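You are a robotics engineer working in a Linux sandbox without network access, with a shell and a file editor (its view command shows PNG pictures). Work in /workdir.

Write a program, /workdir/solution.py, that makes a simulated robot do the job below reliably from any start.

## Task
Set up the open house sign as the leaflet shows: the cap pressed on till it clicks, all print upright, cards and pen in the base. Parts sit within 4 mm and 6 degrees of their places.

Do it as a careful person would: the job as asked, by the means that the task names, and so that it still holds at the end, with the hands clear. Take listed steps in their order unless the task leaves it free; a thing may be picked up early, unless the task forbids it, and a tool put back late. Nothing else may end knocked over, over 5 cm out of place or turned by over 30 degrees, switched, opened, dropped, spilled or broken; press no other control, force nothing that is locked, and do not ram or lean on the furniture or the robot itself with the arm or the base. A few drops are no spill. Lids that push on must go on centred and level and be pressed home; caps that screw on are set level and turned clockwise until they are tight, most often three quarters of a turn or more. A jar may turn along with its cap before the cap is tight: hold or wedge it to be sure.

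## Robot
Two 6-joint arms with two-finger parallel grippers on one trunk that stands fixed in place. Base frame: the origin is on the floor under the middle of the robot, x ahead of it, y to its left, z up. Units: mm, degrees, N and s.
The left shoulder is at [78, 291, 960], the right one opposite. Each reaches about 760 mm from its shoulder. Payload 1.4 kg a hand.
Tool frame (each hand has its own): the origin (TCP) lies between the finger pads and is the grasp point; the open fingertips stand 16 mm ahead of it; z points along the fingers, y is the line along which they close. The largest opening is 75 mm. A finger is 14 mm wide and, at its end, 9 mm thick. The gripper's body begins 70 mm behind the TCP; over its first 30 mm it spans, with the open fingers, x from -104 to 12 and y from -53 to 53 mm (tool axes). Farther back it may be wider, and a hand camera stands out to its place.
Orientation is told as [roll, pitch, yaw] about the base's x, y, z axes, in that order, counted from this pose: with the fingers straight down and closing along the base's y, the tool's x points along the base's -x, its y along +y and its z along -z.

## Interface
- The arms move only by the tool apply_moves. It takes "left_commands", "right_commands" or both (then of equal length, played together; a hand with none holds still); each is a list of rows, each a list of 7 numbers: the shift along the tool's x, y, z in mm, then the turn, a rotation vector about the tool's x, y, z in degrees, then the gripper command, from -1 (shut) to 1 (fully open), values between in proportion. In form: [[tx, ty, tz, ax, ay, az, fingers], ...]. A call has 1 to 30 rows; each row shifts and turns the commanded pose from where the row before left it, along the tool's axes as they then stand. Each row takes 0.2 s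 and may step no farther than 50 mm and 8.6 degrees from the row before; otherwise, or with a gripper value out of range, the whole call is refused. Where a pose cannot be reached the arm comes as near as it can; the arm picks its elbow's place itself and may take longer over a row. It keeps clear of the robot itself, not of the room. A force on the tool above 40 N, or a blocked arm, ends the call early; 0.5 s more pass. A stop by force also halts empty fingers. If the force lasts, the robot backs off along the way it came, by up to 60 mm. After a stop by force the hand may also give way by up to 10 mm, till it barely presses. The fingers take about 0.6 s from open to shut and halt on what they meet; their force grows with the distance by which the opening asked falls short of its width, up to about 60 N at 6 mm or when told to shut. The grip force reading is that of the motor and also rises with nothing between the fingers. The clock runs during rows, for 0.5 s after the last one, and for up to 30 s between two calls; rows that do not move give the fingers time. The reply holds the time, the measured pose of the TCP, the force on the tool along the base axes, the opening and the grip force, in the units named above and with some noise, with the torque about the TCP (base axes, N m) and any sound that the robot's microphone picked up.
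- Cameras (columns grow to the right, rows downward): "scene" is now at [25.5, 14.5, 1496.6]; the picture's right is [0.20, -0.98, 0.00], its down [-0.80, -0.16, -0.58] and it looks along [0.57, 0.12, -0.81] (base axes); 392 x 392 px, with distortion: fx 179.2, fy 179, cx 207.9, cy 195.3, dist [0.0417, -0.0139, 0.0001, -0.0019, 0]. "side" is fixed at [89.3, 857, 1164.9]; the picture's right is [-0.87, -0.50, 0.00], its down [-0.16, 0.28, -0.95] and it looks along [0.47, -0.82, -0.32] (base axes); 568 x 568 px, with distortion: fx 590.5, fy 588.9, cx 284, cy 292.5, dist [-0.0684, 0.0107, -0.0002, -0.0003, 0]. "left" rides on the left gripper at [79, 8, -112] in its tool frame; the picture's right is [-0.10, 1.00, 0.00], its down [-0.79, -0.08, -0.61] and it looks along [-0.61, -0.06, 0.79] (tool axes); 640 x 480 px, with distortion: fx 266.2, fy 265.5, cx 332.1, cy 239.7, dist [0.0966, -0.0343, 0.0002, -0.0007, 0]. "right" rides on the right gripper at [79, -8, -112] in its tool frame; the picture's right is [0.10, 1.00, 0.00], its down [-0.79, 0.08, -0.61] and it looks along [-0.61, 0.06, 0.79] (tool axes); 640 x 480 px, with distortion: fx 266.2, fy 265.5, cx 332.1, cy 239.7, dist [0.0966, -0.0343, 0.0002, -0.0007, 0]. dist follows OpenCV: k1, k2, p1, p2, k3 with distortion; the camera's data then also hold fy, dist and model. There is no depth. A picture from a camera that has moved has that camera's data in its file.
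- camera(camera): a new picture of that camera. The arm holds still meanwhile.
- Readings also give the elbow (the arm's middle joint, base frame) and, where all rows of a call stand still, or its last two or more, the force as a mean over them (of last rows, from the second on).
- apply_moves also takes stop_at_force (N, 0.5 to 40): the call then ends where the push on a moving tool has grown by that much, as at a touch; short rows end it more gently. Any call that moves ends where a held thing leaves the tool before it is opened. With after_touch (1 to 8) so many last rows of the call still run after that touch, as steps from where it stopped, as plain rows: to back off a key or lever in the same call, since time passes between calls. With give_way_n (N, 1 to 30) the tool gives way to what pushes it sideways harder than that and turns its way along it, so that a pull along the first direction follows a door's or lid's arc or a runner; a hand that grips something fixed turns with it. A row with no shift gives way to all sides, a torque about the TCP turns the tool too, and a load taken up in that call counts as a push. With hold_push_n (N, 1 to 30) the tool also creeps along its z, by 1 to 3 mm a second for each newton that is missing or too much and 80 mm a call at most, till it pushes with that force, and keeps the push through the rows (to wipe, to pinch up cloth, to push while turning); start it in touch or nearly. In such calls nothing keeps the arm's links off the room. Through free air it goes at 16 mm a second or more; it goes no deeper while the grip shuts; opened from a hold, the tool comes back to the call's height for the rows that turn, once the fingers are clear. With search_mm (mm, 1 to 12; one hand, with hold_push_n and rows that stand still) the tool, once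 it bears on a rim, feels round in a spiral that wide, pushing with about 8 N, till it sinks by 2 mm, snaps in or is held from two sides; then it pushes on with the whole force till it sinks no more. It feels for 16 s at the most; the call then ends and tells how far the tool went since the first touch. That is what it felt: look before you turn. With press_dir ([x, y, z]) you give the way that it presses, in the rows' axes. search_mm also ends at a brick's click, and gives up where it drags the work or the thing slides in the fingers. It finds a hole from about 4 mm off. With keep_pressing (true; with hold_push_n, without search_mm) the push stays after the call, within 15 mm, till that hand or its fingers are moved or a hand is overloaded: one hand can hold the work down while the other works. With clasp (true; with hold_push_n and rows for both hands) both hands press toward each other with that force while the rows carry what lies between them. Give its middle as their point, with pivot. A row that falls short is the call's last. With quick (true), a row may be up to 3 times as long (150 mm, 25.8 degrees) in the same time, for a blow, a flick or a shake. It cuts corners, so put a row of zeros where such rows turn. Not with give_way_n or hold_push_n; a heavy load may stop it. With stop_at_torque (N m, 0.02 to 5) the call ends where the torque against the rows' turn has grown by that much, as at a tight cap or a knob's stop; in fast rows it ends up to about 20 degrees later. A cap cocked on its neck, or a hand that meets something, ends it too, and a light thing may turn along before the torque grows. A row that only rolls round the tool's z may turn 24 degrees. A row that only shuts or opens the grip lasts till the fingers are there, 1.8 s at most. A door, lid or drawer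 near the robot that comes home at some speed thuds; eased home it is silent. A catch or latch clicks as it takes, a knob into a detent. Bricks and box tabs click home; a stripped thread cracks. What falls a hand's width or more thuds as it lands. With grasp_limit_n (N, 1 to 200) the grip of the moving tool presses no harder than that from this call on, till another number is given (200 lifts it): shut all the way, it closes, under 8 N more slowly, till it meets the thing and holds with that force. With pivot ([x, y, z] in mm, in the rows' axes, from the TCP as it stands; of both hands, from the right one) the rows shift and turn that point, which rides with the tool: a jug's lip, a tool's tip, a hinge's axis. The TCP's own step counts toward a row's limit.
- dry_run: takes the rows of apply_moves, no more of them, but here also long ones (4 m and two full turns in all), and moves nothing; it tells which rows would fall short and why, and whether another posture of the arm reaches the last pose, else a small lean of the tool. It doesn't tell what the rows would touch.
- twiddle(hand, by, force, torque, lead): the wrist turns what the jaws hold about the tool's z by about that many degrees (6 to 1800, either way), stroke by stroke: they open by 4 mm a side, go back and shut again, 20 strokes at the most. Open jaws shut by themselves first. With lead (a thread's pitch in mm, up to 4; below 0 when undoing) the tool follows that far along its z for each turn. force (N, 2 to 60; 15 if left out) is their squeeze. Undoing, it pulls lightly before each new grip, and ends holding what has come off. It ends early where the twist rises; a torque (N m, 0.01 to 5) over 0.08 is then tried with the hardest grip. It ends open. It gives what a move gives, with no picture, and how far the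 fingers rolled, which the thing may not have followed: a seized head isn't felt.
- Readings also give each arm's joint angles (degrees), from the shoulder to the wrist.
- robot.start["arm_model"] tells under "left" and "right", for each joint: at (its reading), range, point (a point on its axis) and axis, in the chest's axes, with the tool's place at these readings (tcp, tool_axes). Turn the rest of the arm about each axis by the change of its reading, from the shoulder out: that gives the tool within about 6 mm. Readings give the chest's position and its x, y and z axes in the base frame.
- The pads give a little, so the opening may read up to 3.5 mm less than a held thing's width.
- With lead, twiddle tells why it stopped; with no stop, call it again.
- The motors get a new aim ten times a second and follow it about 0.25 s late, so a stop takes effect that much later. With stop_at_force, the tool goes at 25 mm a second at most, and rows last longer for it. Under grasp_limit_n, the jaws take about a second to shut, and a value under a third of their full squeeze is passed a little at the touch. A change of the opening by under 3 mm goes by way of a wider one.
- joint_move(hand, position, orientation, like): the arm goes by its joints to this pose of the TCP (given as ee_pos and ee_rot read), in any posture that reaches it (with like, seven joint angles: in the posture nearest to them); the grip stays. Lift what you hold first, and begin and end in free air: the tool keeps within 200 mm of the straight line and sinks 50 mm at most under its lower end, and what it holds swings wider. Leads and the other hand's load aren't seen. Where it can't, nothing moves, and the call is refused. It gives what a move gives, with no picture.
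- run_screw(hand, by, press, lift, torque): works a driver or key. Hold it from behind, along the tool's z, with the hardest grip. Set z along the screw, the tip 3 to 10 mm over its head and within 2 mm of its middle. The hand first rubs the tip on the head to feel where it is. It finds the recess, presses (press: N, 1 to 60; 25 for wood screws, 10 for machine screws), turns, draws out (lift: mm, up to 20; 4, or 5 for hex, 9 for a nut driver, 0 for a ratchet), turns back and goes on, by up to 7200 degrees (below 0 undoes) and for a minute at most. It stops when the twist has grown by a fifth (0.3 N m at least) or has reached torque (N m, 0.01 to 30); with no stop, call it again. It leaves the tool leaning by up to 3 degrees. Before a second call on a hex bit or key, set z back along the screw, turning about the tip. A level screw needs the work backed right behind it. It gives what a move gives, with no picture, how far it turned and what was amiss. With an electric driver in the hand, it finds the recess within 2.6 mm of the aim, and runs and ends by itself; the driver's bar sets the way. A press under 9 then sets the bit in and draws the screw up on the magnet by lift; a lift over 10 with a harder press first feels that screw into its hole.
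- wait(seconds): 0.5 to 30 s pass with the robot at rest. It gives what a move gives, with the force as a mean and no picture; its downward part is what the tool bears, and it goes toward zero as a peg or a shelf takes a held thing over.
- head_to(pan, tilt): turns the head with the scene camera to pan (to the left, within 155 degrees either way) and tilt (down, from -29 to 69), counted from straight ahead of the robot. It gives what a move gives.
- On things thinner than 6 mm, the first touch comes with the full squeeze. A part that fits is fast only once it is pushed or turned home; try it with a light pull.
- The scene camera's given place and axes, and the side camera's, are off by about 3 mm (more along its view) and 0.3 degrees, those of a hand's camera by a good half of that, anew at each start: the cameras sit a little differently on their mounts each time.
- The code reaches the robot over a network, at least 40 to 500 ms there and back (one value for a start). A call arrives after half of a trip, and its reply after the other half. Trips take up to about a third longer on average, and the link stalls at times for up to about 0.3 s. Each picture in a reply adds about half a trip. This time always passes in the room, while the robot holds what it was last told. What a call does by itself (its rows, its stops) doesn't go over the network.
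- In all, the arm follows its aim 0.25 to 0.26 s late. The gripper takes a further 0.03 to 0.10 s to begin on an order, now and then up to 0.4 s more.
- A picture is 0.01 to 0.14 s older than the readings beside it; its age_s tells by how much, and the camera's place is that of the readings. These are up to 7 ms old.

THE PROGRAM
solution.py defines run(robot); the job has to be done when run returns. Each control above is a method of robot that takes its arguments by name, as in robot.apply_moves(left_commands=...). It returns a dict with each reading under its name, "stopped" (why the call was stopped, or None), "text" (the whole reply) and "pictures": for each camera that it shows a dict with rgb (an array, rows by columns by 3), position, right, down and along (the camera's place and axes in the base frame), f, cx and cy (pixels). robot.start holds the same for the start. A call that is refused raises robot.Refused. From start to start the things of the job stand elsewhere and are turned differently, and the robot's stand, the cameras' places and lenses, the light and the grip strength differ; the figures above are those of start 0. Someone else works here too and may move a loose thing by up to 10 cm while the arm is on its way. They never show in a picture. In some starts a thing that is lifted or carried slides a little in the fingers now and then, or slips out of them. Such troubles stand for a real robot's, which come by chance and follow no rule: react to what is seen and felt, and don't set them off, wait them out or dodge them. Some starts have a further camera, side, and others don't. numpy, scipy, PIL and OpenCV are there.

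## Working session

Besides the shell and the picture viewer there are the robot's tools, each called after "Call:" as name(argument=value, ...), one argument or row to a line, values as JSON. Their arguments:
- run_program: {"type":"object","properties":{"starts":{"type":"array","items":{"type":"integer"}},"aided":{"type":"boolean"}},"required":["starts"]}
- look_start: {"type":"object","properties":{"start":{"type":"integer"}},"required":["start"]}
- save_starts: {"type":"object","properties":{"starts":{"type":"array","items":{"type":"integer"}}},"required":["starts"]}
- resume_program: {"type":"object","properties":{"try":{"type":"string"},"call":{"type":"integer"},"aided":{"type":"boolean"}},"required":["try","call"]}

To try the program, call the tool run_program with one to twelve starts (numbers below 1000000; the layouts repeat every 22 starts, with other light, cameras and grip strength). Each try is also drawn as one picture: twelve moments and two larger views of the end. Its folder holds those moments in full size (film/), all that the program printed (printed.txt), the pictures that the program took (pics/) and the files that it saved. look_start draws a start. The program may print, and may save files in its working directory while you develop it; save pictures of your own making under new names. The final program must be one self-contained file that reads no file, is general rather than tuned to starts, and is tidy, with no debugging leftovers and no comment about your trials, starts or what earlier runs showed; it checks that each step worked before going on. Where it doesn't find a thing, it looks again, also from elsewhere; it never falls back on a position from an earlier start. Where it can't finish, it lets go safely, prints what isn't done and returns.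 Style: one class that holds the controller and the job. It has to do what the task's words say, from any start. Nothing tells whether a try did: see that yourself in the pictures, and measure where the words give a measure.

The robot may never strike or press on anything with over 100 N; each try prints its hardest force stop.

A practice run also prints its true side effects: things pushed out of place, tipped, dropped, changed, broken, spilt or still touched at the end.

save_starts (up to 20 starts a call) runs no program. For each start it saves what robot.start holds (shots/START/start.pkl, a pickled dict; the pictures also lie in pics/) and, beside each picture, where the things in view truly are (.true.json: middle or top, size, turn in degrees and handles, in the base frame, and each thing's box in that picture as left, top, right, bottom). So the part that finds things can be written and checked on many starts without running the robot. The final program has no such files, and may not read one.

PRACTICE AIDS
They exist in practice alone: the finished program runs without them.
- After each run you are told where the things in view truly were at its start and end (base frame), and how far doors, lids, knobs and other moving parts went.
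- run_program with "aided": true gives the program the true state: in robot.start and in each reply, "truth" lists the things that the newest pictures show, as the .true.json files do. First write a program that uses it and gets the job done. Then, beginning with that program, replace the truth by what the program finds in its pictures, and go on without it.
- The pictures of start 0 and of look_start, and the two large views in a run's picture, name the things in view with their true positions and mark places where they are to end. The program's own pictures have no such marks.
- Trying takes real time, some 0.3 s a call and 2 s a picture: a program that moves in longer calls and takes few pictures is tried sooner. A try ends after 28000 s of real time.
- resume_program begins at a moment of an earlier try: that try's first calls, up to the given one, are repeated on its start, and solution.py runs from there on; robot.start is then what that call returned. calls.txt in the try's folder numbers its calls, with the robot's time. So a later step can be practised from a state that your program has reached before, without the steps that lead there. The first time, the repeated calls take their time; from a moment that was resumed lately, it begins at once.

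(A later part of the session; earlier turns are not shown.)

```bash
cd /workdir; cat src/g_work.py src/h_run.py
```

```text
    # ------------------------------------------------------------ watching the work

    def lookouts(self, hand, point, offsets, others=None):
        """Of camera poses at these offsets from the point, those in free reach; the fingers leave the point in view."""
        count = len(offsets)
        ray = np.c_[self.rng.uniform((-.5, -.55), (.5, -.1), (count, 2)), np.ones(count)]
        lenses = frame(point + offsets, -offsets, self.rng.normal(size=(count, 3))) @ inverse(frame(0 * Z, ray, X))
        q, room = self.joints_for(hand, lenses @ inverse(self.cameras[hand]['mount']))
        usable = np.flatnonzero(room > 5)[:700]
        usable = usable[self.clearance(hand, q[usable], others) > 28]
        return lenses[usable], q[usable], abs(q[usable] - self.q[hand]) @ SWEEP

    def go_to_one(self, hand, goals):
        """Goes to the first of these joint angles to which there is a free way. Returns whether there was one."""
        way = next(filter(None, (self.route(hand, q) for q in goals)), [])
        with contextlib.suppress(Setback):
            for via in way:
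                self.glide(hand, via)
        return bool(way)

    def overlook(self, hand, point, slant):
        """Takes this hand to where it looks down on a point of the table, from so far beside it. Returns whether it did."""
        offsets = slant + self.rng.normal(size=(12000, 3)) * (70, 70, 45) + 350 * Z
        lenses, q, way = self.lookouts(hand, point, offsets)
        local = carry(inverse(lenses), point)
        cost = (np.linalg.norm(lenses[:, :3, 3] - point - slant - 350 * Z, axis=1) + way / 3
                + 300 * np.linalg.norm(local[:, :2] / local[:, 2:] - (0, -.35), axis=1) + 100 * lenses[:, :3, 1] @ unit(slant))
        return self.go_to_one(hand, q[np.argsort(cost)[:4]])

    def watch(self, hand, name, other, point, others):
        """Takes this free hand to where it best sees how two things lie to each other, clear of the other arm at others."""
        picture, self.opening[hand] = self.cameras[hand], OPEN
        offsets = unit(self.rng.normal(size=(6000, 3))) * np.exp(self.rng.uniform(4.8, 6.1, (6000, 1)))
        offsets[:, 2] = abs(offsets[:, 2])
        lenses, q, way = self.lookouts(hand, point, offsets, others)
        distance = np.linalg.norm(lenses[:, :3, 3] - point, axis=1)
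        firmness, found = np.linalg.inv(self.doubt(name, other, point) + 1e-9 * np.eye(6)), []
        for i in np.argsort(distance + .7 * way + self.rng.uniform(0, 160, len(way)))[:60]:
            noise = 0
            for each in (name, other):
                pose, blinds = self.where(each), self.blinds(each, **{hand: lenses[i] @ inverse(picture['mount'])})
                samples = edge_samples(picture, lenses[i], SHAPES[each], pose, blinds)
                slope = np.einsum('ni,nik->nk', samples.normal, samples.slope) @ adjoint(inverse(pose) @ shift(point))
                noise = noise + np.linalg.inv(slope.T * trust(samples) @ slope + np.diag(spread(30, 30) ** -2))
            found.append((self.vagueness(name, np.linalg.inv(firmness + np.linalg.inv(noise))) * (1 + way[i] / 1000), i))
        self.go_to_one(hand, [q[i] for _, i in sorted(found)[:4]])

    def may_have_slid(self, name, share=1.):
        hand = self.held_by[name]
        angles = (5, 8, 5) if name == 'panel' else (.7, 5, .7)
        self.loosen([name], self.tool(hand) @ shift(8 * Z), spread((3, .2, 3), angles) * share)

    def may_have_moved(self, name, share=1.):
        if name in self.held_by:
            self.may_have_slid(name, share)
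        elif name in self.sign:
            self.loosen(self.sign, self.middle('base'), spread((2, 2, .1), (.05, .05, 1)) * share)
            self.may_have_rocked(share)
        else:
            self.loosen([name], self.middle(name), spread((4, 4, .2), (.2, .2, 2)) * share)

    def may_have_rocked(self, share=1.):
        """Each part of the sign has some play in its join, and takes along those that it bears."""
        for name in self.sign[1:]:
            about = self.where(name) @ shift(JOINS[name].mouth + 12 * Z * (name != 'panel'))
            self.loosen(self.with_borne(name), about, spread(.2, JOINS[name].play) * share)

    # ------------------------------------------------------------ handling

    def grips_it(self, hand, name, grasp):
        """Whether the fingers' opening is that of this grasp."""
        return self.width[hand] > .5 and -4.5 < self.width[hand] - GRASPS[name].width[grasp] < 2.5

    def confirm(self, name, *cameras):
        """Makes sure by sight of where a part is; if it has shifted, it is sought round there."""
        for share in (0, 3):
            self.may_have_moved(name, share)
            qualities = [self.look(camera, name)['quality'][name] for camera in cameras]
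            if max(qualities) > GOOD_FIT or max(qualities) == 0:
                return
        raise Setback('it is not where it was')

    def take(self, name, hand, grasp):
        """Grips a part that lies somewhere or is in the other hand, and frees it."""
        grasps, giver = GRASPS[name], self.held_by.get(name)

        def goal(back):
            return self.where(name) @ (grasps.grip if giver else grasps.reach)[grasp] @ shift(-back * Z)

        self.opening[hand] = grasps.opening[grasp]
        self.travel(hand, self.joints_for(hand, goal(40), True)[0])
        self.may_have_moved(name)
        for back in (20, 0):
            self.confirm(name, *filter(None, (hand, giver)))
            self.slide(hand, goal(back), 5)
        self.look(hand, name)
        self.settle(hand, goal(0), 12 * Z, (goal(0), spread(2, 5)), -goal(0)[:3, 2])
        if self.gap(*placed_balls(goal(0), self.opening[hand]), {}) < 3:     # the fingertips feel for the table
            self.slide(hand, shift(-5 * Z) @ self.tool(hand), 2, learn=False)
        stood, seen = self.where(name), twist_of(inverse(goal(0)) @ self.tool(hand))
        self.grip(hand, 0)
        if not self.grips_it(hand, name, grasp):
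            self.grip(hand, grasps.opening[grasp])
            self.slide(hand, goal(40))
            raise Setback('the grip missed')
        if giver:
            self.grip(giver, grasps.opening[self.grasp])
        self.grasp = grasp
        self.put(name, inverse(grasps.grip[grasp] @ motion(seen * (1, 0, 1, 0, 1, 0))), spread(.5, 1), hand)
        self.may_have_slid(name, .6)
        if giver:
            self.slide(giver, self.tool(giver) @ shift(-40 * Z))
        else:
            lifted = shift(45 * Z) @ self.tool(hand)
            if name == 'strip' and stood[2, 2] > .9:
                self.draw_out(hand, stood)
            self.slide(hand, lifted, 5)
        self.confirm(name, hand)

    def draw_out(self, hand, stood):
        """Frees the strip from its holder's narrow slot, in which it jams unless it is upright.

        Where the arm cannot hold it upright, it draws the holder a little nearer.
        """
        drags = shift(np.outer(range(0, 36, 5), unit((SHOULDER[hand] - stood[:3, 3]) * (1, 1, 0))))
        in_slot = STANDS['strip'][1]
        for lean in (-1.5, -5, 2, -8):
            upright = stood @ turn(X, lean) @ inverse(self.pose['strip'])
            room = self.joints_for(hand, shift(24 * Z) @ drags @ upright)[1]
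            drag = drags[np.minimum(room, 1).argmax()]
            self.slide(hand, drag @ upright, 3, learn=False)
            self.slide(hand, shift(24 * Z) @ drag @ upright, 3, learn=False)
            self.put('holder', drag @ stood @ in_slot, 0)
            picture = self.look(hand, 'strip')
            fits = [align(picture, self.lens(picture), SHAPES['holder'], pose, np.diag(spread(4, 3) ** 2),
                          self.blinds('holder'), self.rng)
                    for pose in (self.pose['holder'], self.where('strip') @ in_slot)]
            fit = max(fits, key=lambda fit: fit.quality if fit else 0)
            fit and self.note_track('holder', (fit.quality, carry(fit.pose, -28 * Y)[2] - TABLE, lean, np.linalg.norm(drag[:3, 3])))
            if not fit or fit.quality < GOOD_FIT or (fit.pose @ inverse(in_slot))[2, 3] < stood[2, 3] + 10:
                return
        self.slide(hand, drag @ upright, 3, learn=False)
        self.release('strip', drag @ stood, spread(3, 2))
        raise Setback('it sticks in its holder')

    def release(self, name, pose, sigma):
        """Opens the fingers and draws them back; the part stays at the pose."""
        hand = self.held_by[name]
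        self.grip(hand, GRASPS[name].opening[self.grasp])
        self.put(name, pose, sigma)
        self.slide(hand, self.tool(hand) @ shift(-40 * Z), 5)

    def carry_to(self, name, pose):
        hand = self.held_by[name]
        self.travel(hand, self.joints_for(hand, pose @ inverse(self.pose[name]), True)[0])
        self.may_have_slid(name)
        self.confirm(name, hand)

    def lay(self, name, pose):
        """Sets the held part down on the table."""
        hand = self.held_by[name]
        self.carry_to(name, shift(45 * Z) @ pose)
        self.slide(hand, shift(12 * Z) @ pose @ inverse(self.pose[name]), 4, learn=False)
        with contextlib.suppress(Setback):     # meeting the table may stop the move
            self.slide(hand, shift(-3 * Z) @ pose @ inverse(self.pose[name]), 4, learn=False)
        self.release(name, level(name, self.where(name), pose), spread((3, 3, .2), (.05, .05, 2)))
        self.look(hand, name)

    def offset(self, name, pose):
        """Where the part's mouth is, seen from this pose of it in its join: along the way out, and across it."""
        join = JOINS[name]
        miss = carry(inverse(self.where(join.on)) @ self.where(name), join.mouth) - carry(pose, join.mouth)
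        return miss @ join.out, miss - (miss @ join.out) * join.out

    def insert(self, name):
        """Brings the held part over its place, aligns it by sight and pushes it home."""
        hand, join = self.held_by[name], JOINS[name]
        helper = OTHER[hand]
        self.relabel(name, inverse(join.turns[self.joining(name, self.things())[hand][:, self.grasp].argmin()]))

        def pose_at(out):
            return self.where(join.on) @ shift(join.out * out) @ join.let_go

        def tool_at(out):
            return pose_at(out) @ inverse(self.pose[name])

        self.may_have_moved(join.on)
        self.carry_to(name, pose_at(join.depth + 20))
        way = self.joints_for(hand, np.array([tool_at(join.depth + 20), tool_at(0), tool_at(0) @ shift(-40 * Z)]))[0]
        for _ in range(3):
            point = carry(pose_at(join.depth), join.mouth)
            self.watch(helper, name, join.on, point, list(way))
            self.compare(name, helper)
            doubt = self.vagueness(name, self.doubt(name, join.on, point))
            if doubt < 2.5:
                self.slide(hand, tool_at(join.depth + 7), 5)
            if doubt < .65:
                break
        if doubt > 2.5:
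            raise Setback('its place is not to be seen')
        for _ in range(4):
            for _ in range(3):
                self.compare(name, hand, helper)
                target = self.target(name, join.depth + 3)
                if np.linalg.norm(self.miss(hand, *target[:3])[0]) < 1.2:
                    break
                self.settle(hand, *target)
            self.push_home(name)
            self.may_have_moved(join.on, .5)
            self.may_have_slid(name, .5)
            self.compare(name, hand, helper)
            along, across = self.offset(name, join.let_go)
            if self.clicked or along < join.enough and np.linalg.norm(across) < (10 if join.on == 'base' else 4.5):
                break
            self.slide(hand, tool_at(join.depth + 7), 4, learn=False)
            self.may_have_moved(join.on, .5)
        else:
            self.slide(hand, tool_at(join.depth + 25), 5)
            raise Setback('it does not go in')
        self.release(name, self.where(join.on) @ join.seat, spread(1.5, 1.5))
        self.sign.append(name)
        self.may_have_rocked()
        if not any([self.sees(camera, name) for camera in (hand, helper)]):
            self.check(name)

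    def compare(self, name, *cameras):
        """Looks at the held part and at its place. If the sign leans, the arm is pushing it, and draws back."""
        hand, join = self.held_by[name], JOINS[name]
        for camera in cameras:
            self.look(camera, join.on, name)
        if self.where(join.on)[2, 2] < np.cos(np.radians(5.5)):
            self.blame[name, hand][self.grasp] += BLAME
            free = self.target(name, join.depth + 20)[0]
            self.accept('base', Record(pose=self.pose['base'], rest=UPRIGHT), [])
            self.slide(hand, free, 4, learn=False)
            self.slide(hand, free @ shift(-30 * Z), 4)
            raise Setback('the sign leans')

    def check(self, name):
        """Makes sure that a part of the sign sits in its place."""
        if not self.shows(name):
            raise Setback('it is not in its place')

    def target(self, name, out):
        """What nudge needs to bring the held part to so far out from where it is let go."""
        join = JOINS[name]
        parent = self.where(join.on)
        return (parent @ shift(join.out * out) @ join.let_go @ inverse(self.pose[name]), carry(self.pose[name], join.mouth),
                (parent, join.tolerance), parent[:3, :3] @ join.out)

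    def push_home(self, name):
        """Goes in step by step; where the part sticks, pushes harder and shakes it."""
        hand, join = self.held_by[name], JOINS[name]
        force, along, self.clicked = -1, self.offset(name, join.let_go)[0], False
        while force <= join.push:
            goal, mouth, tolerance, out = self.target(name, max(along - 7, -2))
            if force <= 0:
                self.nudge(hand, goal, mouth, tolerance, out)
            else:
                angles = np.arange(20) * np.pi / 4
                circle = np.c_[np.cos(angles), np.sin(angles)] * np.sin(angles / 5)[:, None] * 1.5
                shaken = self.joints_for(hand, shift(circle @ frame(0 * Z, out, X)[:3, :2].T) @ goal, True)[0]
                torque = -force * out @ jacobian(hand, self.q[hand], carry(self.tool(hand), mouth))[:3] / 1000
                self.drive(hand, np.vstack([self.line(hand, goal, 2), shaken]), learn=False,
                           extra=np.degrees(torque / STIFFNESS))
            self.note_push(name, force)
            before, along = along, self.offset(name, join.let_go)[0]
            stuck = before - along < 3
            if self.clicked or name != 'cap' and along < (join.enough - 1 if stuck else 1):
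                break
            force = force + (1 if force < 0 else 2) if stuck else -1

    def note_push(self, name, force):
        pass

    def place_base(self):
        """Sets the base where the arms can build the sign on it."""
        for place in self.better_places():
            if not self.held_by:
                starts, ends = self.starting('base'), self.placing('base', place[None])
                self.take('base', *self.first_move('base', starts, {hand: ends[hand][0] for hand in HANDS})[:2])
            self.lay('base', place)
        if self.held_by:
            self.set_aside('base')

    def bring(self, name):
        """Takes a part to its place in the sign, by as many grasps as it takes."""
        for _ in range(8):
            ends = {hand: cost.min(0) for hand, cost in self.joining(name, self.things(name)).items()}
            hand, grasp, move = self.first_move(name, self.starting(name), ends)
            try:
                if name not in self.held_by:
                    self.take(name, hand, grasp)
                elif move is None:
                    return self.insert(name)
                elif move[1] is None:
                    self.lay(name, move[0])
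                else:
                    self.carry_to(name, move[0])
                    self.take(name, OTHER[hand], move[1])
            except Setback:
                self.blame[name, hand][grasp] += BLAME
                raise
        raise Setback('too many grasps')

    # ------------------------------------------------------------ finding things

    def survey(self):
        """Pictures of the whole table from above, by each free hand in turn."""
        pictures = []
        for hand, spots in (('left', ((360, 180), (560, 180), (560, 450), (360, 480))),
                            ('right', ((360, -170), (560, -130), (540, 110), (370, 110)))):
            if not self.load_of(hand):
                self.park(OTHER[hand])
                for x, y in spots:
                    if self.overlook(hand, np.array([x, y, TABLE]), -X * (x - 120) / 2):
                        pictures.append(self.look(hand))
        return pictures

    def look_over(self, point, hands):
        """A picture of the table round a point, from a new side, by the first of the hands that gets there."""
        for hand in hands:
            if not self.load_of(hand):
                if np.linalg.norm(self.tool(OTHER[hand])[:2, 3] - point[:2]) < 280:
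                    self.park(OTHER[hand])
                slant = unit(SHOULDER[hand] * (1, 1, 0) - point * (1, 1, 0)) * 150
                if self.overlook(hand, np.r_[point[:2], TABLE], carry(turn(Z, self.rng.uniform(-60, 60)), slant)):
                    return [self.look(hand)]
        return []

    def find(self, name, pictures, rests):
        """Searches for a thing, and adds pictures from elsewhere till one match stands out."""
        for attempt in range(7):
            if pictures:
                self.prepare(pictures, *self.with_borne(name), *STANDS.get(name, ())[:1])
                match, rival = self.search(name, pictures, rests)
                if match.score > max(FOUND * (1.4 - .2 * min(attempt, 3)), (1.5 - .08 * attempt) * rival.score):
                    return self.accept(name, match, pictures)
            if not pictures or attempt == 3:
                pictures += self.survey()
            else:
                point = carry((match, rival)[attempt % 4 == 1].pose, SHAPES[name].centre)
                pictures += self.look_over(point, HANDS[::1 if (point[1] > 0) == (attempt % 4 != 2) else -1])
        raise Setback('the %s is not to be found' % name)

    def find_everything(self):
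        """Ties the cameras together by the base, then finds the other things."""
        self.pose.clear()
        self.start_filter()
        self.read(self.robot.head_to(pan=12, tilt=52))
        pictures = self.survey()
        for hand in HANDS:
            for _ in range(4):
                if self.calibrate(hand, [picture for picture in pictures if picture['camera'] == hand]):
                    break
                pictures += self.look_over(self.pose['base'][:3, 3] if self.pose else np.array([480., 140, 0]), [hand])
            else:
                raise Setback('the base is not to be found')
        for hand in HANDS:
            self.park(hand)
        pictures.append(self.look('scene'))
        for name in list(AS_LAID_OUT)[1:]:
            self.find(name, pictures, RESTS.get(name, [AS_LAID_OUT[name]])[:1])
        self.prepare(pictures)
        self.mark_area()
        self.keep_out = SURROUNDINGS
        self.clutter = [(low, high) for low, high in clutter_boxes(pictures) if ((low + high)[:2] / 2 > self.area[0]).all()]

    def forget(self, name):
        """Gives up what is known of a thing and of those that it bears."""
        for each in self.with_borne(name):
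            self.pose.pop(each, None)
            self.held_by.pop(each, None)
        self.sign = [each for each in self.sign if each in self.pose or each == 'base']

    def find_again(self, name, pictures):
        """Searches for a part that is gone; the sign goes along with its base."""
        if name != 'base':
            self.forget(name)
        self.find(name, pictures, RESTS[name])

    def shows(self, name):
        """Goes to look at a part from near by. Returns whether it is where it is thought to be."""
        point = carry(self.where(name), SHAPES[name].centre)
        for hand in sorted(HANDS, key=lambda hand: np.linalg.norm(self.tool(hand)[:3, 3] - point)) * 2:
            self.may_have_moved(name, .5)
            if not self.load_of(hand):
                self.watch(hand, name, 'base' if name != 'base' else 'leaflet', point, None)
            if self.sees(hand, name):
                return True
        return False

    def take_stock(self):
        """After a setback: sees what the hands still hold, and finds whatever is no longer where it was."""
        for name, hand in list(self.held_by.items()):
            if not self.grips_it(hand, name, self.grasp):
                self.forget(name)
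        for hand in HANDS:
            if not self.load_of(hand):
                self.withdraw(hand)
        mishaps = self.mishaps[self.at_hand]
        for name in list(self.held_by):
            if mishaps % 3 == 0 or not self.shows(name):
                self.set_aside(name)
        if mishaps % 2 and all(name in self.pose for name in GRASPS) and self.shows('base') and self.shows(self.at_hand):
            return
        pictures = self.survey()
        for name in GRASPS:
            best = max([picture['quality'].get(name, 0) for picture in pictures] + [0])
            if name not in self.pose or best <= GOOD_FIT and (best or name == self.at_hand) and not self.shows(name):
                self.find_again(name, pictures)

    # ------------------------------------------------------------ the job

    def withdraw(self, hand):
        """Opens the hand a little and draws it back, if it is close to something."""
        self.grip(hand, min(self.width[hand] + 12, OPEN))
        tools = np.array([self.tool(hand), self.tool(hand) @ shift(-35 * Z), shift(35 * Z) @ self.tool(hand)])
        q, room = self.joints_for(hand, tools)
        gaps = np.where(room > 0, self.clearance(hand, q), -np.inf)
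        if gaps[0] < 15 and gaps.argmax():
            self.slide(hand, tools[gaps.argmax()], 5)

    def set_aside(self, name):
        """Lays a held part on a free spot of the table: in one of its rests, or else as it is held."""
        as_held = lying(name, shift(-self.where(name)[:3, 3]) @ self.where(name))
        for rests in (RESTS[name][name in STANDS:], [as_held]):
            places = self.free_places(name, rests, 300)
            cost = self.placing(name, places)[self.held_by[name]][:, self.grasp]
            if np.isfinite(cost).any():
                return self.lay(name, places[cost.argmin()])

    def work(self):
        """Does what is still to do."""
        if self.area is None:
            self.find_everything()
        if self.sign == ['base'] and self.held_by.keys() <= {'base'}:
            self.at_hand = 'base'
            self.place_base()
        for name in JOINS:
            if name not in self.sign:
                self.at_hand = name
                self.bring(name)
        for name in JOINS:
            self.at_hand = name
            self.check(name)
        self.at_hand = None

    def run(self):
        self.take_over()
        for attempt in range(16):
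            try:
                if attempt and self.area is not None:
                    self.take_stock()
                self.work()
                break
            except (Setback, self.robot.Refused) as setback:
                print('Setback with the %s: %s.' % (self.at_hand, setback))
                self.note_setback(setback)
                self.mishaps[self.at_hand] += 1
        self.finish()

    def note_setback(self, setback):
        pass

    def finish(self):
        """Lets go of everything, takes the hands aside and tells what is not done."""
        for name in list(self.held_by):
            with contextlib.suppress(Setback, self.robot.Refused):
                self.set_aside(name)
            if name in self.held_by:
                self.forget(name)
        for hand in HANDS:
            with contextlib.suppress(Setback, self.robot.Refused):
                self.withdraw(hand)
                self.park(hand)
        missing = [name for name in JOINS if name not in self.sign or name == self.at_hand]
        print('Not in place: %s.' % ', '.join(missing) if missing else 'The sign is set up.')


def run(robot):
    SignSetter(robot).run()
```

```bash
cd /workdir; cat dev/dbg.py; cat src/d_job.py
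```

```text
import sys,pickle,time,os
sys.path.insert(0,'/workdir/dev')
from core import *
import core
np.set_printoptions(precision=1,suppress=True,linewidth=200)
NAMES={'sign base':('base',[0,0,19]),'sign post':('post',[0,0,127.5]),'sign arm':('arm',[82.5,-6,23]),'post cap':('cap',[0,0,18]),'sign panel':('panel',[0,0,69]),'open house strip':('strip',[0,0,21]),'business card pack':('cards',[0,0,25.5]),'pen':('pen',[0,0,67])}
def yaw(M): return np.degrees(np.arctan2(M[1,0],M[0,0]))
def overlay(s,p,lens=None,sc=1):
    im=cv2.resize(p['rgb'][...,::-1],None,fx=sc,fy=sc,interpolation=cv2.INTER_CUBIC).copy()
    lens=s.lens(p) if lens is None else lens
    for n,M in s.things().items():
        if not len(SHAPES[n].edges): continue
        e=edge_samples(p,lens,SHAPES[n],M,s.blinds(n))
        if not len(e.pixels): continue
        o,c=edge_offsets(p,e,1.5)
        for u,g in zip(e.pixels,(c>0)&(abs(o)<.7)):
            x,y=np.rint((u+.5)*sc-.5).astype(int); im[y,x]=(0,255,0) if g else (255,0,255)
            if sc>1: im[y:y+2,x:x+2]=im[y,x]
    return im[::-1,::-1] if p['camera']!='scene' else im
class Link:
    def __init__(s,r,log): s.r=r;s.n=0;s.log=log;s.start=r.start;s.Refused=getattr(r,'Refused',Exception);s.truth={};s.t=0;s.take(r.start)
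    def take(s,x):
        for t in x.get('truth') or []:
            if t['name'] in NAMES: s.truth[NAMES[t['name']][0]]=dict(t,n=s.n)
        s.t=x.get('time_s',s.t)
    def __getattr__(s,k):
        f=getattr(s.r,k)
        def g(**kw):
            s.n+=1;x=f(**kw);s.take(x)
            odd=[l for l in x['text'].split('\n') if 'allow a turn' not in l and not l.split(':')[0].startswith(('left_','right_','time_s','chest','head pan','truth','stops so far')) and l.strip()] if k!='camera' else []
            if odd or x.get('stopped'): s.log('REPLY',k,x.get('stopped'),[l[:200] for l in odd[:3]],x.get('heard'))
            return x
        return g
class Debug(SignSetter):
    def __init__(s,robot):
        s.file=open('log.txt','w');s.t0=time.time();s.cpu=time.process_time();os.makedirs('ov',exist_ok=True);s.robot=None
        super().__init__(Link(robot,s.log))
    def log(s,*a):
        print('[%d]'%(s.robot.n if s.robot else 0),*a,file=s.file,flush=True)
    def snapshot(s): return {k:v for k,v in s.__dict__.items() if k not in('robot','file','t0','cpu','before','cameras')}|{'cameras':{c:{k:(v if k!='rgb' else np.broadcast_to(np.uint8(0),v.shape)[...,:0]) for k,v in p.items() if k not in('light','colour','distance','maps','known','burnt','solids')} for c,p in s.cameras.items()}}
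    def save(s,tag): pickle.dump(s.snapshot(),open('state_%s_%d.pkl'%(tag,s.robot.n),'wb'));s.log('SAVED',tag)
    def load(s,path): s.__dict__.update(pickle.load(open(path,'rb')));s.robot.n=int(path[:-4].split('_')[-1])
    def retrail(s): s.trail={hand: np.array([[0, -.2, -.2, 0, 0, 0]] * 2) for hand in HANDS}
    def versus(s,n):
        t=s.robot.truth.get(n)
        if not t or n not in s.pose or t['n']<s.robot.n: return ''
        c=[v[1] for v in NAMES.values() if v[0]==n][0];M=s.where(n)
        return str(carry(M,c)-t['centre'])
    def true_rel(s,n):
        T=s.robot.truth
        if n not in T or 'base' not in T: return ''
        B=true_pose(T['base'])[1];c=[v[1] for v in NAMES.values() if v[0]==n][0];M=np.eye(4);k=n
        while k!='base': M=JOINS[k].seat@M;k=JOINS[k].on
        return 'TRUE %s yaw %d tilt %s'%(carry(inverse(B),T[n]['centre'])-carry(M,c),T[n]['yaw']-T['base']['yaw'],T[n]['tilt'])
    def snap(s,camera):
        s.before=pickle.dumps(s.snapshot_light());p=super().snap(camera)
        pickle.dump((s.before,{k:v for k,v in p.items() if k not in('light','colour','distance','rgb','burnt')}),open('ov/%03d.pkl'%s.robot.n,'wb'))
        cv2.imwrite('ov/%03d_raw.png'%s.robot.n,p['rgb'][...,::-1]);return p
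    def snapshot_light(s): return {k:v for k,v in s.snapshot().items() if k not in('before','reply')}
    def look(s,camera,*last):
        p=super().look(camera,*last)
        s.log('look',camera,' '.join('%s %.2f%s'%(n,q,s.versus(n)) for n,q in p['quality'].items() if n in last),'~',' '.join('%s %.2f'%(n[:3],q) for n,q in p['quality'].items() if q and n not in last))
        if len(last)==2 and last[1] in s.held_by:
            j=JOINS[last[1]];a,c=s.offset(last[1],j.let_go);s.log('   offset %.1f'%a,c,np.degrees(twist_of(inverse(s.where(j.on)@j.let_go)@s.where(last[1]))[3:]),'doubt %.2f'%s.vagueness(last[1],s.doubt(last[1],j.on,carry(s.where(last[1]),j.mouth))))
        return p
    def note_find(s,name,c):
        s.log('find',name,' '.join('%.2f(%d,%d,%d)'%(x.score,*carry(x.pose,SHAPES[name].centre)[:2],yaw(x.pose)) for x in sorted(c,key=lambda x:-x.score)[:8]))
    def settle(s,hand,goal,point,tol,away):
        n=s.robot.n;super().settle(hand,goal,point,tol,away)
        if s.robot.n>n: s.log('settle',hand,s.robot.n-n,'miss',s.miss(hand,goal,point,tol)[0])
    def note_push(s,name,force):
        h=s.held_by[name];j=JOINS[name];a,c=s.offset(name,j.let_go)
        s.log('push',name,'F',force,'along %.1f'%a,c,np.degrees(twist_of(inverse(s.where(j.on)@j.let_go)@s.where(name))[3:]),'lag',s.lag(h))
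    def take(s,name,hand,grasp):
        s.log('TAKE',name,hand,grasp);super().take(name,hand,grasp)
        s.log('in hand',twist_of(inverse(GRASPS[name].grip[grasp])@inverse(s.pose[name]))/spread(1,1),'width',s.width[hand],'lag',s.lag(hand));s.save('took_'+name)
    def lay(s,name,pose):
        s.log('LAY',name,pose[:3,3],round(yaw(pose)));super().lay(name,pose)
    def insert(s,name):
        s.log('INSERT',name);super().insert(name);j=JOINS[name]
        s.log('inserted',name,s.true_rel(name),twist_of(inverse(s.where(j.on)@j.seat)@s.where(name))/spread(1,1))
    def watch(s,hand,name,other,point,others):
        super().watch(hand,name,other,point,others);s.log('watch',hand,'from',(s.tool(hand)@s.cameras[hand]['mount'])[:3,3]-point,'doubt %.2f'%s.vagueness(name,s.doubt(name,other,point)))
    def grip(s,hand,opening):
        super().grip(hand,opening);s.log('grip',hand,opening,'->',s.width[hand],s.reply[hand+'_grasp_force'])
    def route(s,hand,goal,over=False):
        t=time.time();w=super().route(hand,goal,over)
        if w is None or time.time()-t>2: s.log('route',hand,over,w and len(w),'%.1fs'%(time.time()-t))
        return w
    def note_setback(s,e):
        import traceback
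        s.log('SETBACK',s.at_hand,e,[f.name for f in traceback.extract_tb(e.__traceback__)][1:]);s.save('setback')
    def note_track(s,n,Q): s.log('tracked',n,' '.join('%.2f'%q for q in Q))
    def find_everything(s):
        super().find_everything();s.log('FOUND',*[n[:3]+s.versus_any(n) for n in GRASPS],np.array(s.clutter).round().tolist());s.save('found')
    def versus_any(s,n):
        t=s.robot.truth.get(n)
        return str((carry(s.where(n),[v[1] for v in NAMES.values() if v[0]==n][0])-t['centre']).round()) if t else ''
    def better_places(s):
        P=super().better_places();s.log('PLACE',s.where('base')[:2,3],round(yaw(s.where('base'))),'%.0f'%s.outlook(s.where('base')),*[x for p in P for x in ('->',p[:2,3],round(yaw(p)),'%.0f'%s.outlook(p))]);return P
    def place_base(s):
        super().place_base();s.log('DONE base');s.save('done_base')
    def bring(s,name):
        super().bring(name);s.log('DONE',name,'real %.0f sim %.0f'%(time.time()-s.t0,s.robot.t));s.save('done_'+name)
    def check(s,name):
        super().check(name);j=JOINS[name];s.log('CHECK',name,s.true_rel(name),twist_of(inverse(s.where(j.on)@j.seat)@s.where(name))/spread(1,1))
    def end(s): s.log('END real %.0f cpu %.0f sim %.0f'%(time.time()-s.t0,time.process_time()-s.cpu,s.robot.t))
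def true_pose(t):
    n,c=NAMES[t['name']];M=turn(Z,float(t['yaw']))@AS_LAID_OUT[n]
    return n,shift(np.r_[(t['centre']-carry(M,c))[:2],TABLE])@M
def place_by_truth(s,truth):
    for t in truth:
        if t['name'] in NAMES:
            n,M=true_pose(t)
            s.put(n,M,spread((8,8,.8),(1.5,1.5,2)) if n in STANDS else spread((8,8,.2),(.05,.05,2)))
            if n in STANDS: s.pose[STANDS[n][0]]=M@STANDS[n][1]
def go_on(s):
    keep=s.take_over;left=[1]
    def skip():
        if left[0]: left[0]-=1
        else: keep()
    s.take_over=skip;s.run()
Debug.go_on=go_on
_snap=Debug.snapshot
Debug.snapshot=lambda s:{k:v for k,v in _snap(s).items() if k!='take_over'}
class Dropper(Debug):
    """lets each listed part fall once, at a random point of its first carry"""
    DROPS=['post','arm','cap','panel','strip','cards','pen']
    def glide(s,hand,goal):
        name=s.load_of(hand);done=s.__dict__.setdefault('dropped',[])
        if name in s.DROPS and name not in done:
            done.append(name);r=np.random.default_rng(s.robot.n)
            super().glide(hand,s.q[hand]+(goal-s.q[hand])*r.uniform(.1,.7))
            s.log('DROP',name,carry(s.where(name),SHAPES[name].centre))
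            s.grip(hand,min(s.width[hand]+25,OPEN));s.grip(hand,0);s.take_over()
            raise Setback('the held thing left the tool')
        super().glide(hand,goal)
# ---------------------------------------------------------------- how the parts lie, are held and are joined

def lying(name, attitude, height=0.):
    """The pose over the table's origin of a part that rests in this attitude."""
    return shift(Z * (height - carry(attitude, SHAPES[name].corners)[:, 2].min())) @ attitude


def level(name, pose, rest):
    """The rest, turned and shifted over the table to come nearest to the pose."""
    r = (pose @ inverse(rest))[:3, :3]
    flat = turn(Z, np.degrees(np.arctan2(r[1, 0] - r[0, 1], r[0, 0] + r[1, 1]))) @ rest
    return shift((carry(pose, SHAPES[name].centre) - carry(flat, SHAPES[name].centre)) * (1, 1, 0)) @ flat


UPRIGHT = np.eye(4)
ON_BACK = turn(X, -90)
AS_LAID_OUT = {'base': UPRIGHT, 'panel': shift(6 * Z), 'leaflet': turn(X, -30), 'post': lying('post', ON_BACK),
               'arm': UPRIGHT, 'cards': lying('cards', ON_BACK), 'strip': shift(6 * Z), 'pen': shift(16 * Z) @ ON_BACK,
               'cap': UPRIGHT}
FACING = {'leaflet': 30, 'panel': 90, 'strip': 90}     # as laid out, they face the robot within so many degrees
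FALLEN = {'arm': [turn(Y, 2.7) @ ON_BACK, turn(X, 135), turn(X, 180)], 'cap': [turn(X, -84.4), turn(X, -125.9)],
          'panel': [turn(X, -89.1)], 'strip': [ON_BACK], 'cards': [UPRIGHT, turn(Y, 90)], 'pen': [ON_BACK]}
RESTS = {name: [pose] + [lying(name, attitude) for attitude in FALLEN.get(name, [])] for name, pose in AS_LAID_OUT.items()}
SET_DOWN = ('post', 'arm', 'cap')     # these may be set down for a new grasp
DARK_MARKS = {'cards': [(-2, 15.5), (0, 15.5), (2, 15.5)], 'strip': [(-7, -4), (-7, 0), (-7, 4)]}   # logo, gap between words
STANDS = {'panel': ('holder', shift((0, -28, -6))), 'strip': ('holder', shift((0, 28, -6))),
          'pen': ('pen rest', shift((0, 16, 67)) @ inverse(ON_BACK))}


def pinches(across, width, spots, towards, tilts, past, room=12., cost=0., leans=(0,)):
    """Grasps that close along across; the fingers point towards, tilted, and end past each spot."""
    rows = []
    for spot, tilt, flip, lean in itertools.product(np.array(spots, float), tilts, (1, -1), leans):
        z = carry(turn(across, tilt), towards)
        grip = frame(spot + z * (past - FINGERTIP), z, np.cross(across * flip, z))
        leaning = shift(spot) @ turn(X, lean) @ shift(-spot) @ grip
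        rows.append((grip, leaning, width, min(width + 2 * room, OPEN), cost + lean / 4))
    return rows


def grasp_table(name, *groups):
    grip, reach, width, opening, cost = map(np.array, zip(*itertools.chain(*groups)))
    centres, radii = placed_balls(grip, opening)
    free = (box_distance(centres, SHAPES[name].boxes) - radii).min(1) > -.5
    return Record(grip=grip[free], reach=reach[free], width=width[free], opening=opening[free], cost=cost[free])


def placed_balls(tools, width):
    """Centres and radii of the hand's balls for poses of the tool and openings."""
    shut = hand_balls(0)
    sideways = np.multiply.outer(width, (hand_balls(1) - shut)[:, 1])
    return carry(tools, shut[:, :3]) + sideways[..., None] * tools[..., None, :3, 1], shut[:, 3]


ALL_ROUND = range(0, 360, 15)
GRASPS = {
    'base': grasp_table('base', pinches(Y, 16.2, [(-5, -46.9, 38)], -Z, range(-45, 46, 15), 10, room=4)),
    'post': grasp_table('post', *[pinches(across, 26, [(0, 0, z)], np.cross(across, Z), tilts, 9, cost=abs(z - 115) / 90)
                                  for across in (X, Y) for z in (85, 115, 145)
                                  for tilts in [[t + back for t in range(-40, 41, 10) for back in (0, 180)]]]),
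    'arm': grasp_table('arm', pinches(Y, 32, [(0, 0, 20)], -Z, range(-70, 71, 10), 13),
                       pinches(Y, 14, [(100, 0, 13)], -Z, range(-60, 61, 15), 9, cost=1.),
                       pinches(Z, 23.7, [(115, 0, 12)], Y, range(-45, 46, 15), 5, cost=3.),
                       pinches(Y, 14, [(115, 0, 11)], Z, range(-45, 46, 15), 5, cost=3.)),
    'cap': grasp_table('cap', *[pinches(across, 36, [(0, 0, 19)], -Z, range(-60, 61, 10), 13) for across in (X, Y)],
                       pinches(X, 36, [(0, 0, 19)], Y, range(-15, 31, 15), 9, cost=3.)),
    'panel': grasp_table('panel', pinches(X, 22, RINGS, Y, range(-50, 1, 10), 5, room=9),
                         pinches(X, 22, RINGS, Y, (-30, -15, 0), 2, room=9, cost=3.)),
    'strip': grasp_table('strip', *[pinches(Y, 4, [(x, 0, 34)], -Z, range(-75, 76, 15), 9, room=8, cost=abs(x) / 150,
                                            leans=(0, 4, 8, 12)) for x in (-45, 0, 45)],
                         pinches(Z, 42, [(x, 0, 21) for x in (-40, 40)], Y, (-20, 0, 20), 0, cost=3.)),
    'cards': grasp_table('cards', pinches(Z, 51, [(x, 0, 25.5) for x in (-28, 28)], Y, range(-30, 31, 15), 4.5),
                         pinches(Y, 16, [(x, 0, 39) for x in (-25, 0, 25)], -Z, range(-60, 61, 15), 9, room=8)),
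    'pen': grasp_table('pen', pinches(X, 11.5, [(0, 0, z) for z in (65, 85)], Y, range(-40, 41, 10), 7),
                       pinches(X, 11.5, [(0, 0, 75)], Y, range(-30, 31, 15), 3, cost=3.),
                       *[pinches(carry(turn(Z, roll), X), 11.5, [(0, 0, z)], carry(turn(Z, roll), Y), range(-60, 61, 30), 7, cost=1.)
                         for roll in (90., 180., 270.) for z in (50, 110)]),
}


def join(on, seat, depth, tolerance, mouth=0 * Z, turns=(0,), out=Z, short=0., drop=0., lean=0.,
         enough=2.5, push=8., play=.6):
    """How a part joins another: its mouth comes in against out; it is let go short of its seat, over it and leaning."""
    out = unit(out)
    return Record(on=on, seat=shift(seat), let_go=shift(seat + short * out + drop * Z) @ turn(X, lean), depth=depth - short,
                  tolerance=tolerance, mouth=mouth, turns=turn(Z, np.array(turns, float)), out=out,
                  enough=enough, push=push, play=play)


JOINS = {
    'post': join('base', SOCKET - 33 * Z, 33, spread((1.3, 1.3, 3), 2), turns=range(0, 360, 90), enough=5),
    'arm': join('post', 200 * Z, 55, spread((1.1, 1.1, 3), 2)),
    'cap': join('post', 239 * Z, 16, spread((1.1, 1.1, 3), 2), turns=range(0, 360, 90), enough=1, push=20, play=.05),
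    'panel': join('arm', np.array([115, -9.7, 9.8]) - RINGS.mean(0), 22.4, spread((1.4, 3, 1.4), (6, 1.3, 2)), RINGS.mean(0),
                  out=PEGS[0, 1] - PEGS[0, 0], short=6, drop=2.9, enough=5, push=0, play=(3, .3, .5)),
    'strip': join('arm', np.array([115, 0, 24.]), 22, spread((1.1, .9, 3), (3, 1.5, .8)), enough=9, push=4),
    'cards': join('base', SLOT - 14.5 * Z, 14.5, spread((1, 1, 3), (3, 2, 1.1)), short=8.5, lean=10, push=4),
    'pen': join('base', PEN_HOLE - 33 * Z, 33, spread((2, 2, 3), (2, 2, 45)), turns=range(0, 360, 20), short=6, enough=6, push=4),
}


def lineage(name):
    """The part and all that bear it."""
    return [name] + (lineage(JOINS[name].on) if name in JOINS else [])


WEIGHT = {'base': 6., 'post': .8, 'arm': .5, 'cap': .15, 'panel': .6, 'strip': .2, 'cards': .5, 'pen': .2}
SURROUNDINGS = np.array([[(-300, -380, 0), (130, 380, 950)], [(880, -2000, 0), (2000, 2000, 2000)]], float)
UNSEEN = np.array([[(200, -2000, 0), (900, 2000, 890)], [(640, -2000, 0), (900, 2000, 1020)]], float)
EASY_JOB = 54     # a cost of the whole job below which the base stays where it is
BLAME = 16        # what a grasp costs more for each time that it came to nothing
PARKED = np.array([-45, 0, 90, 70, 90, 0.])
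```

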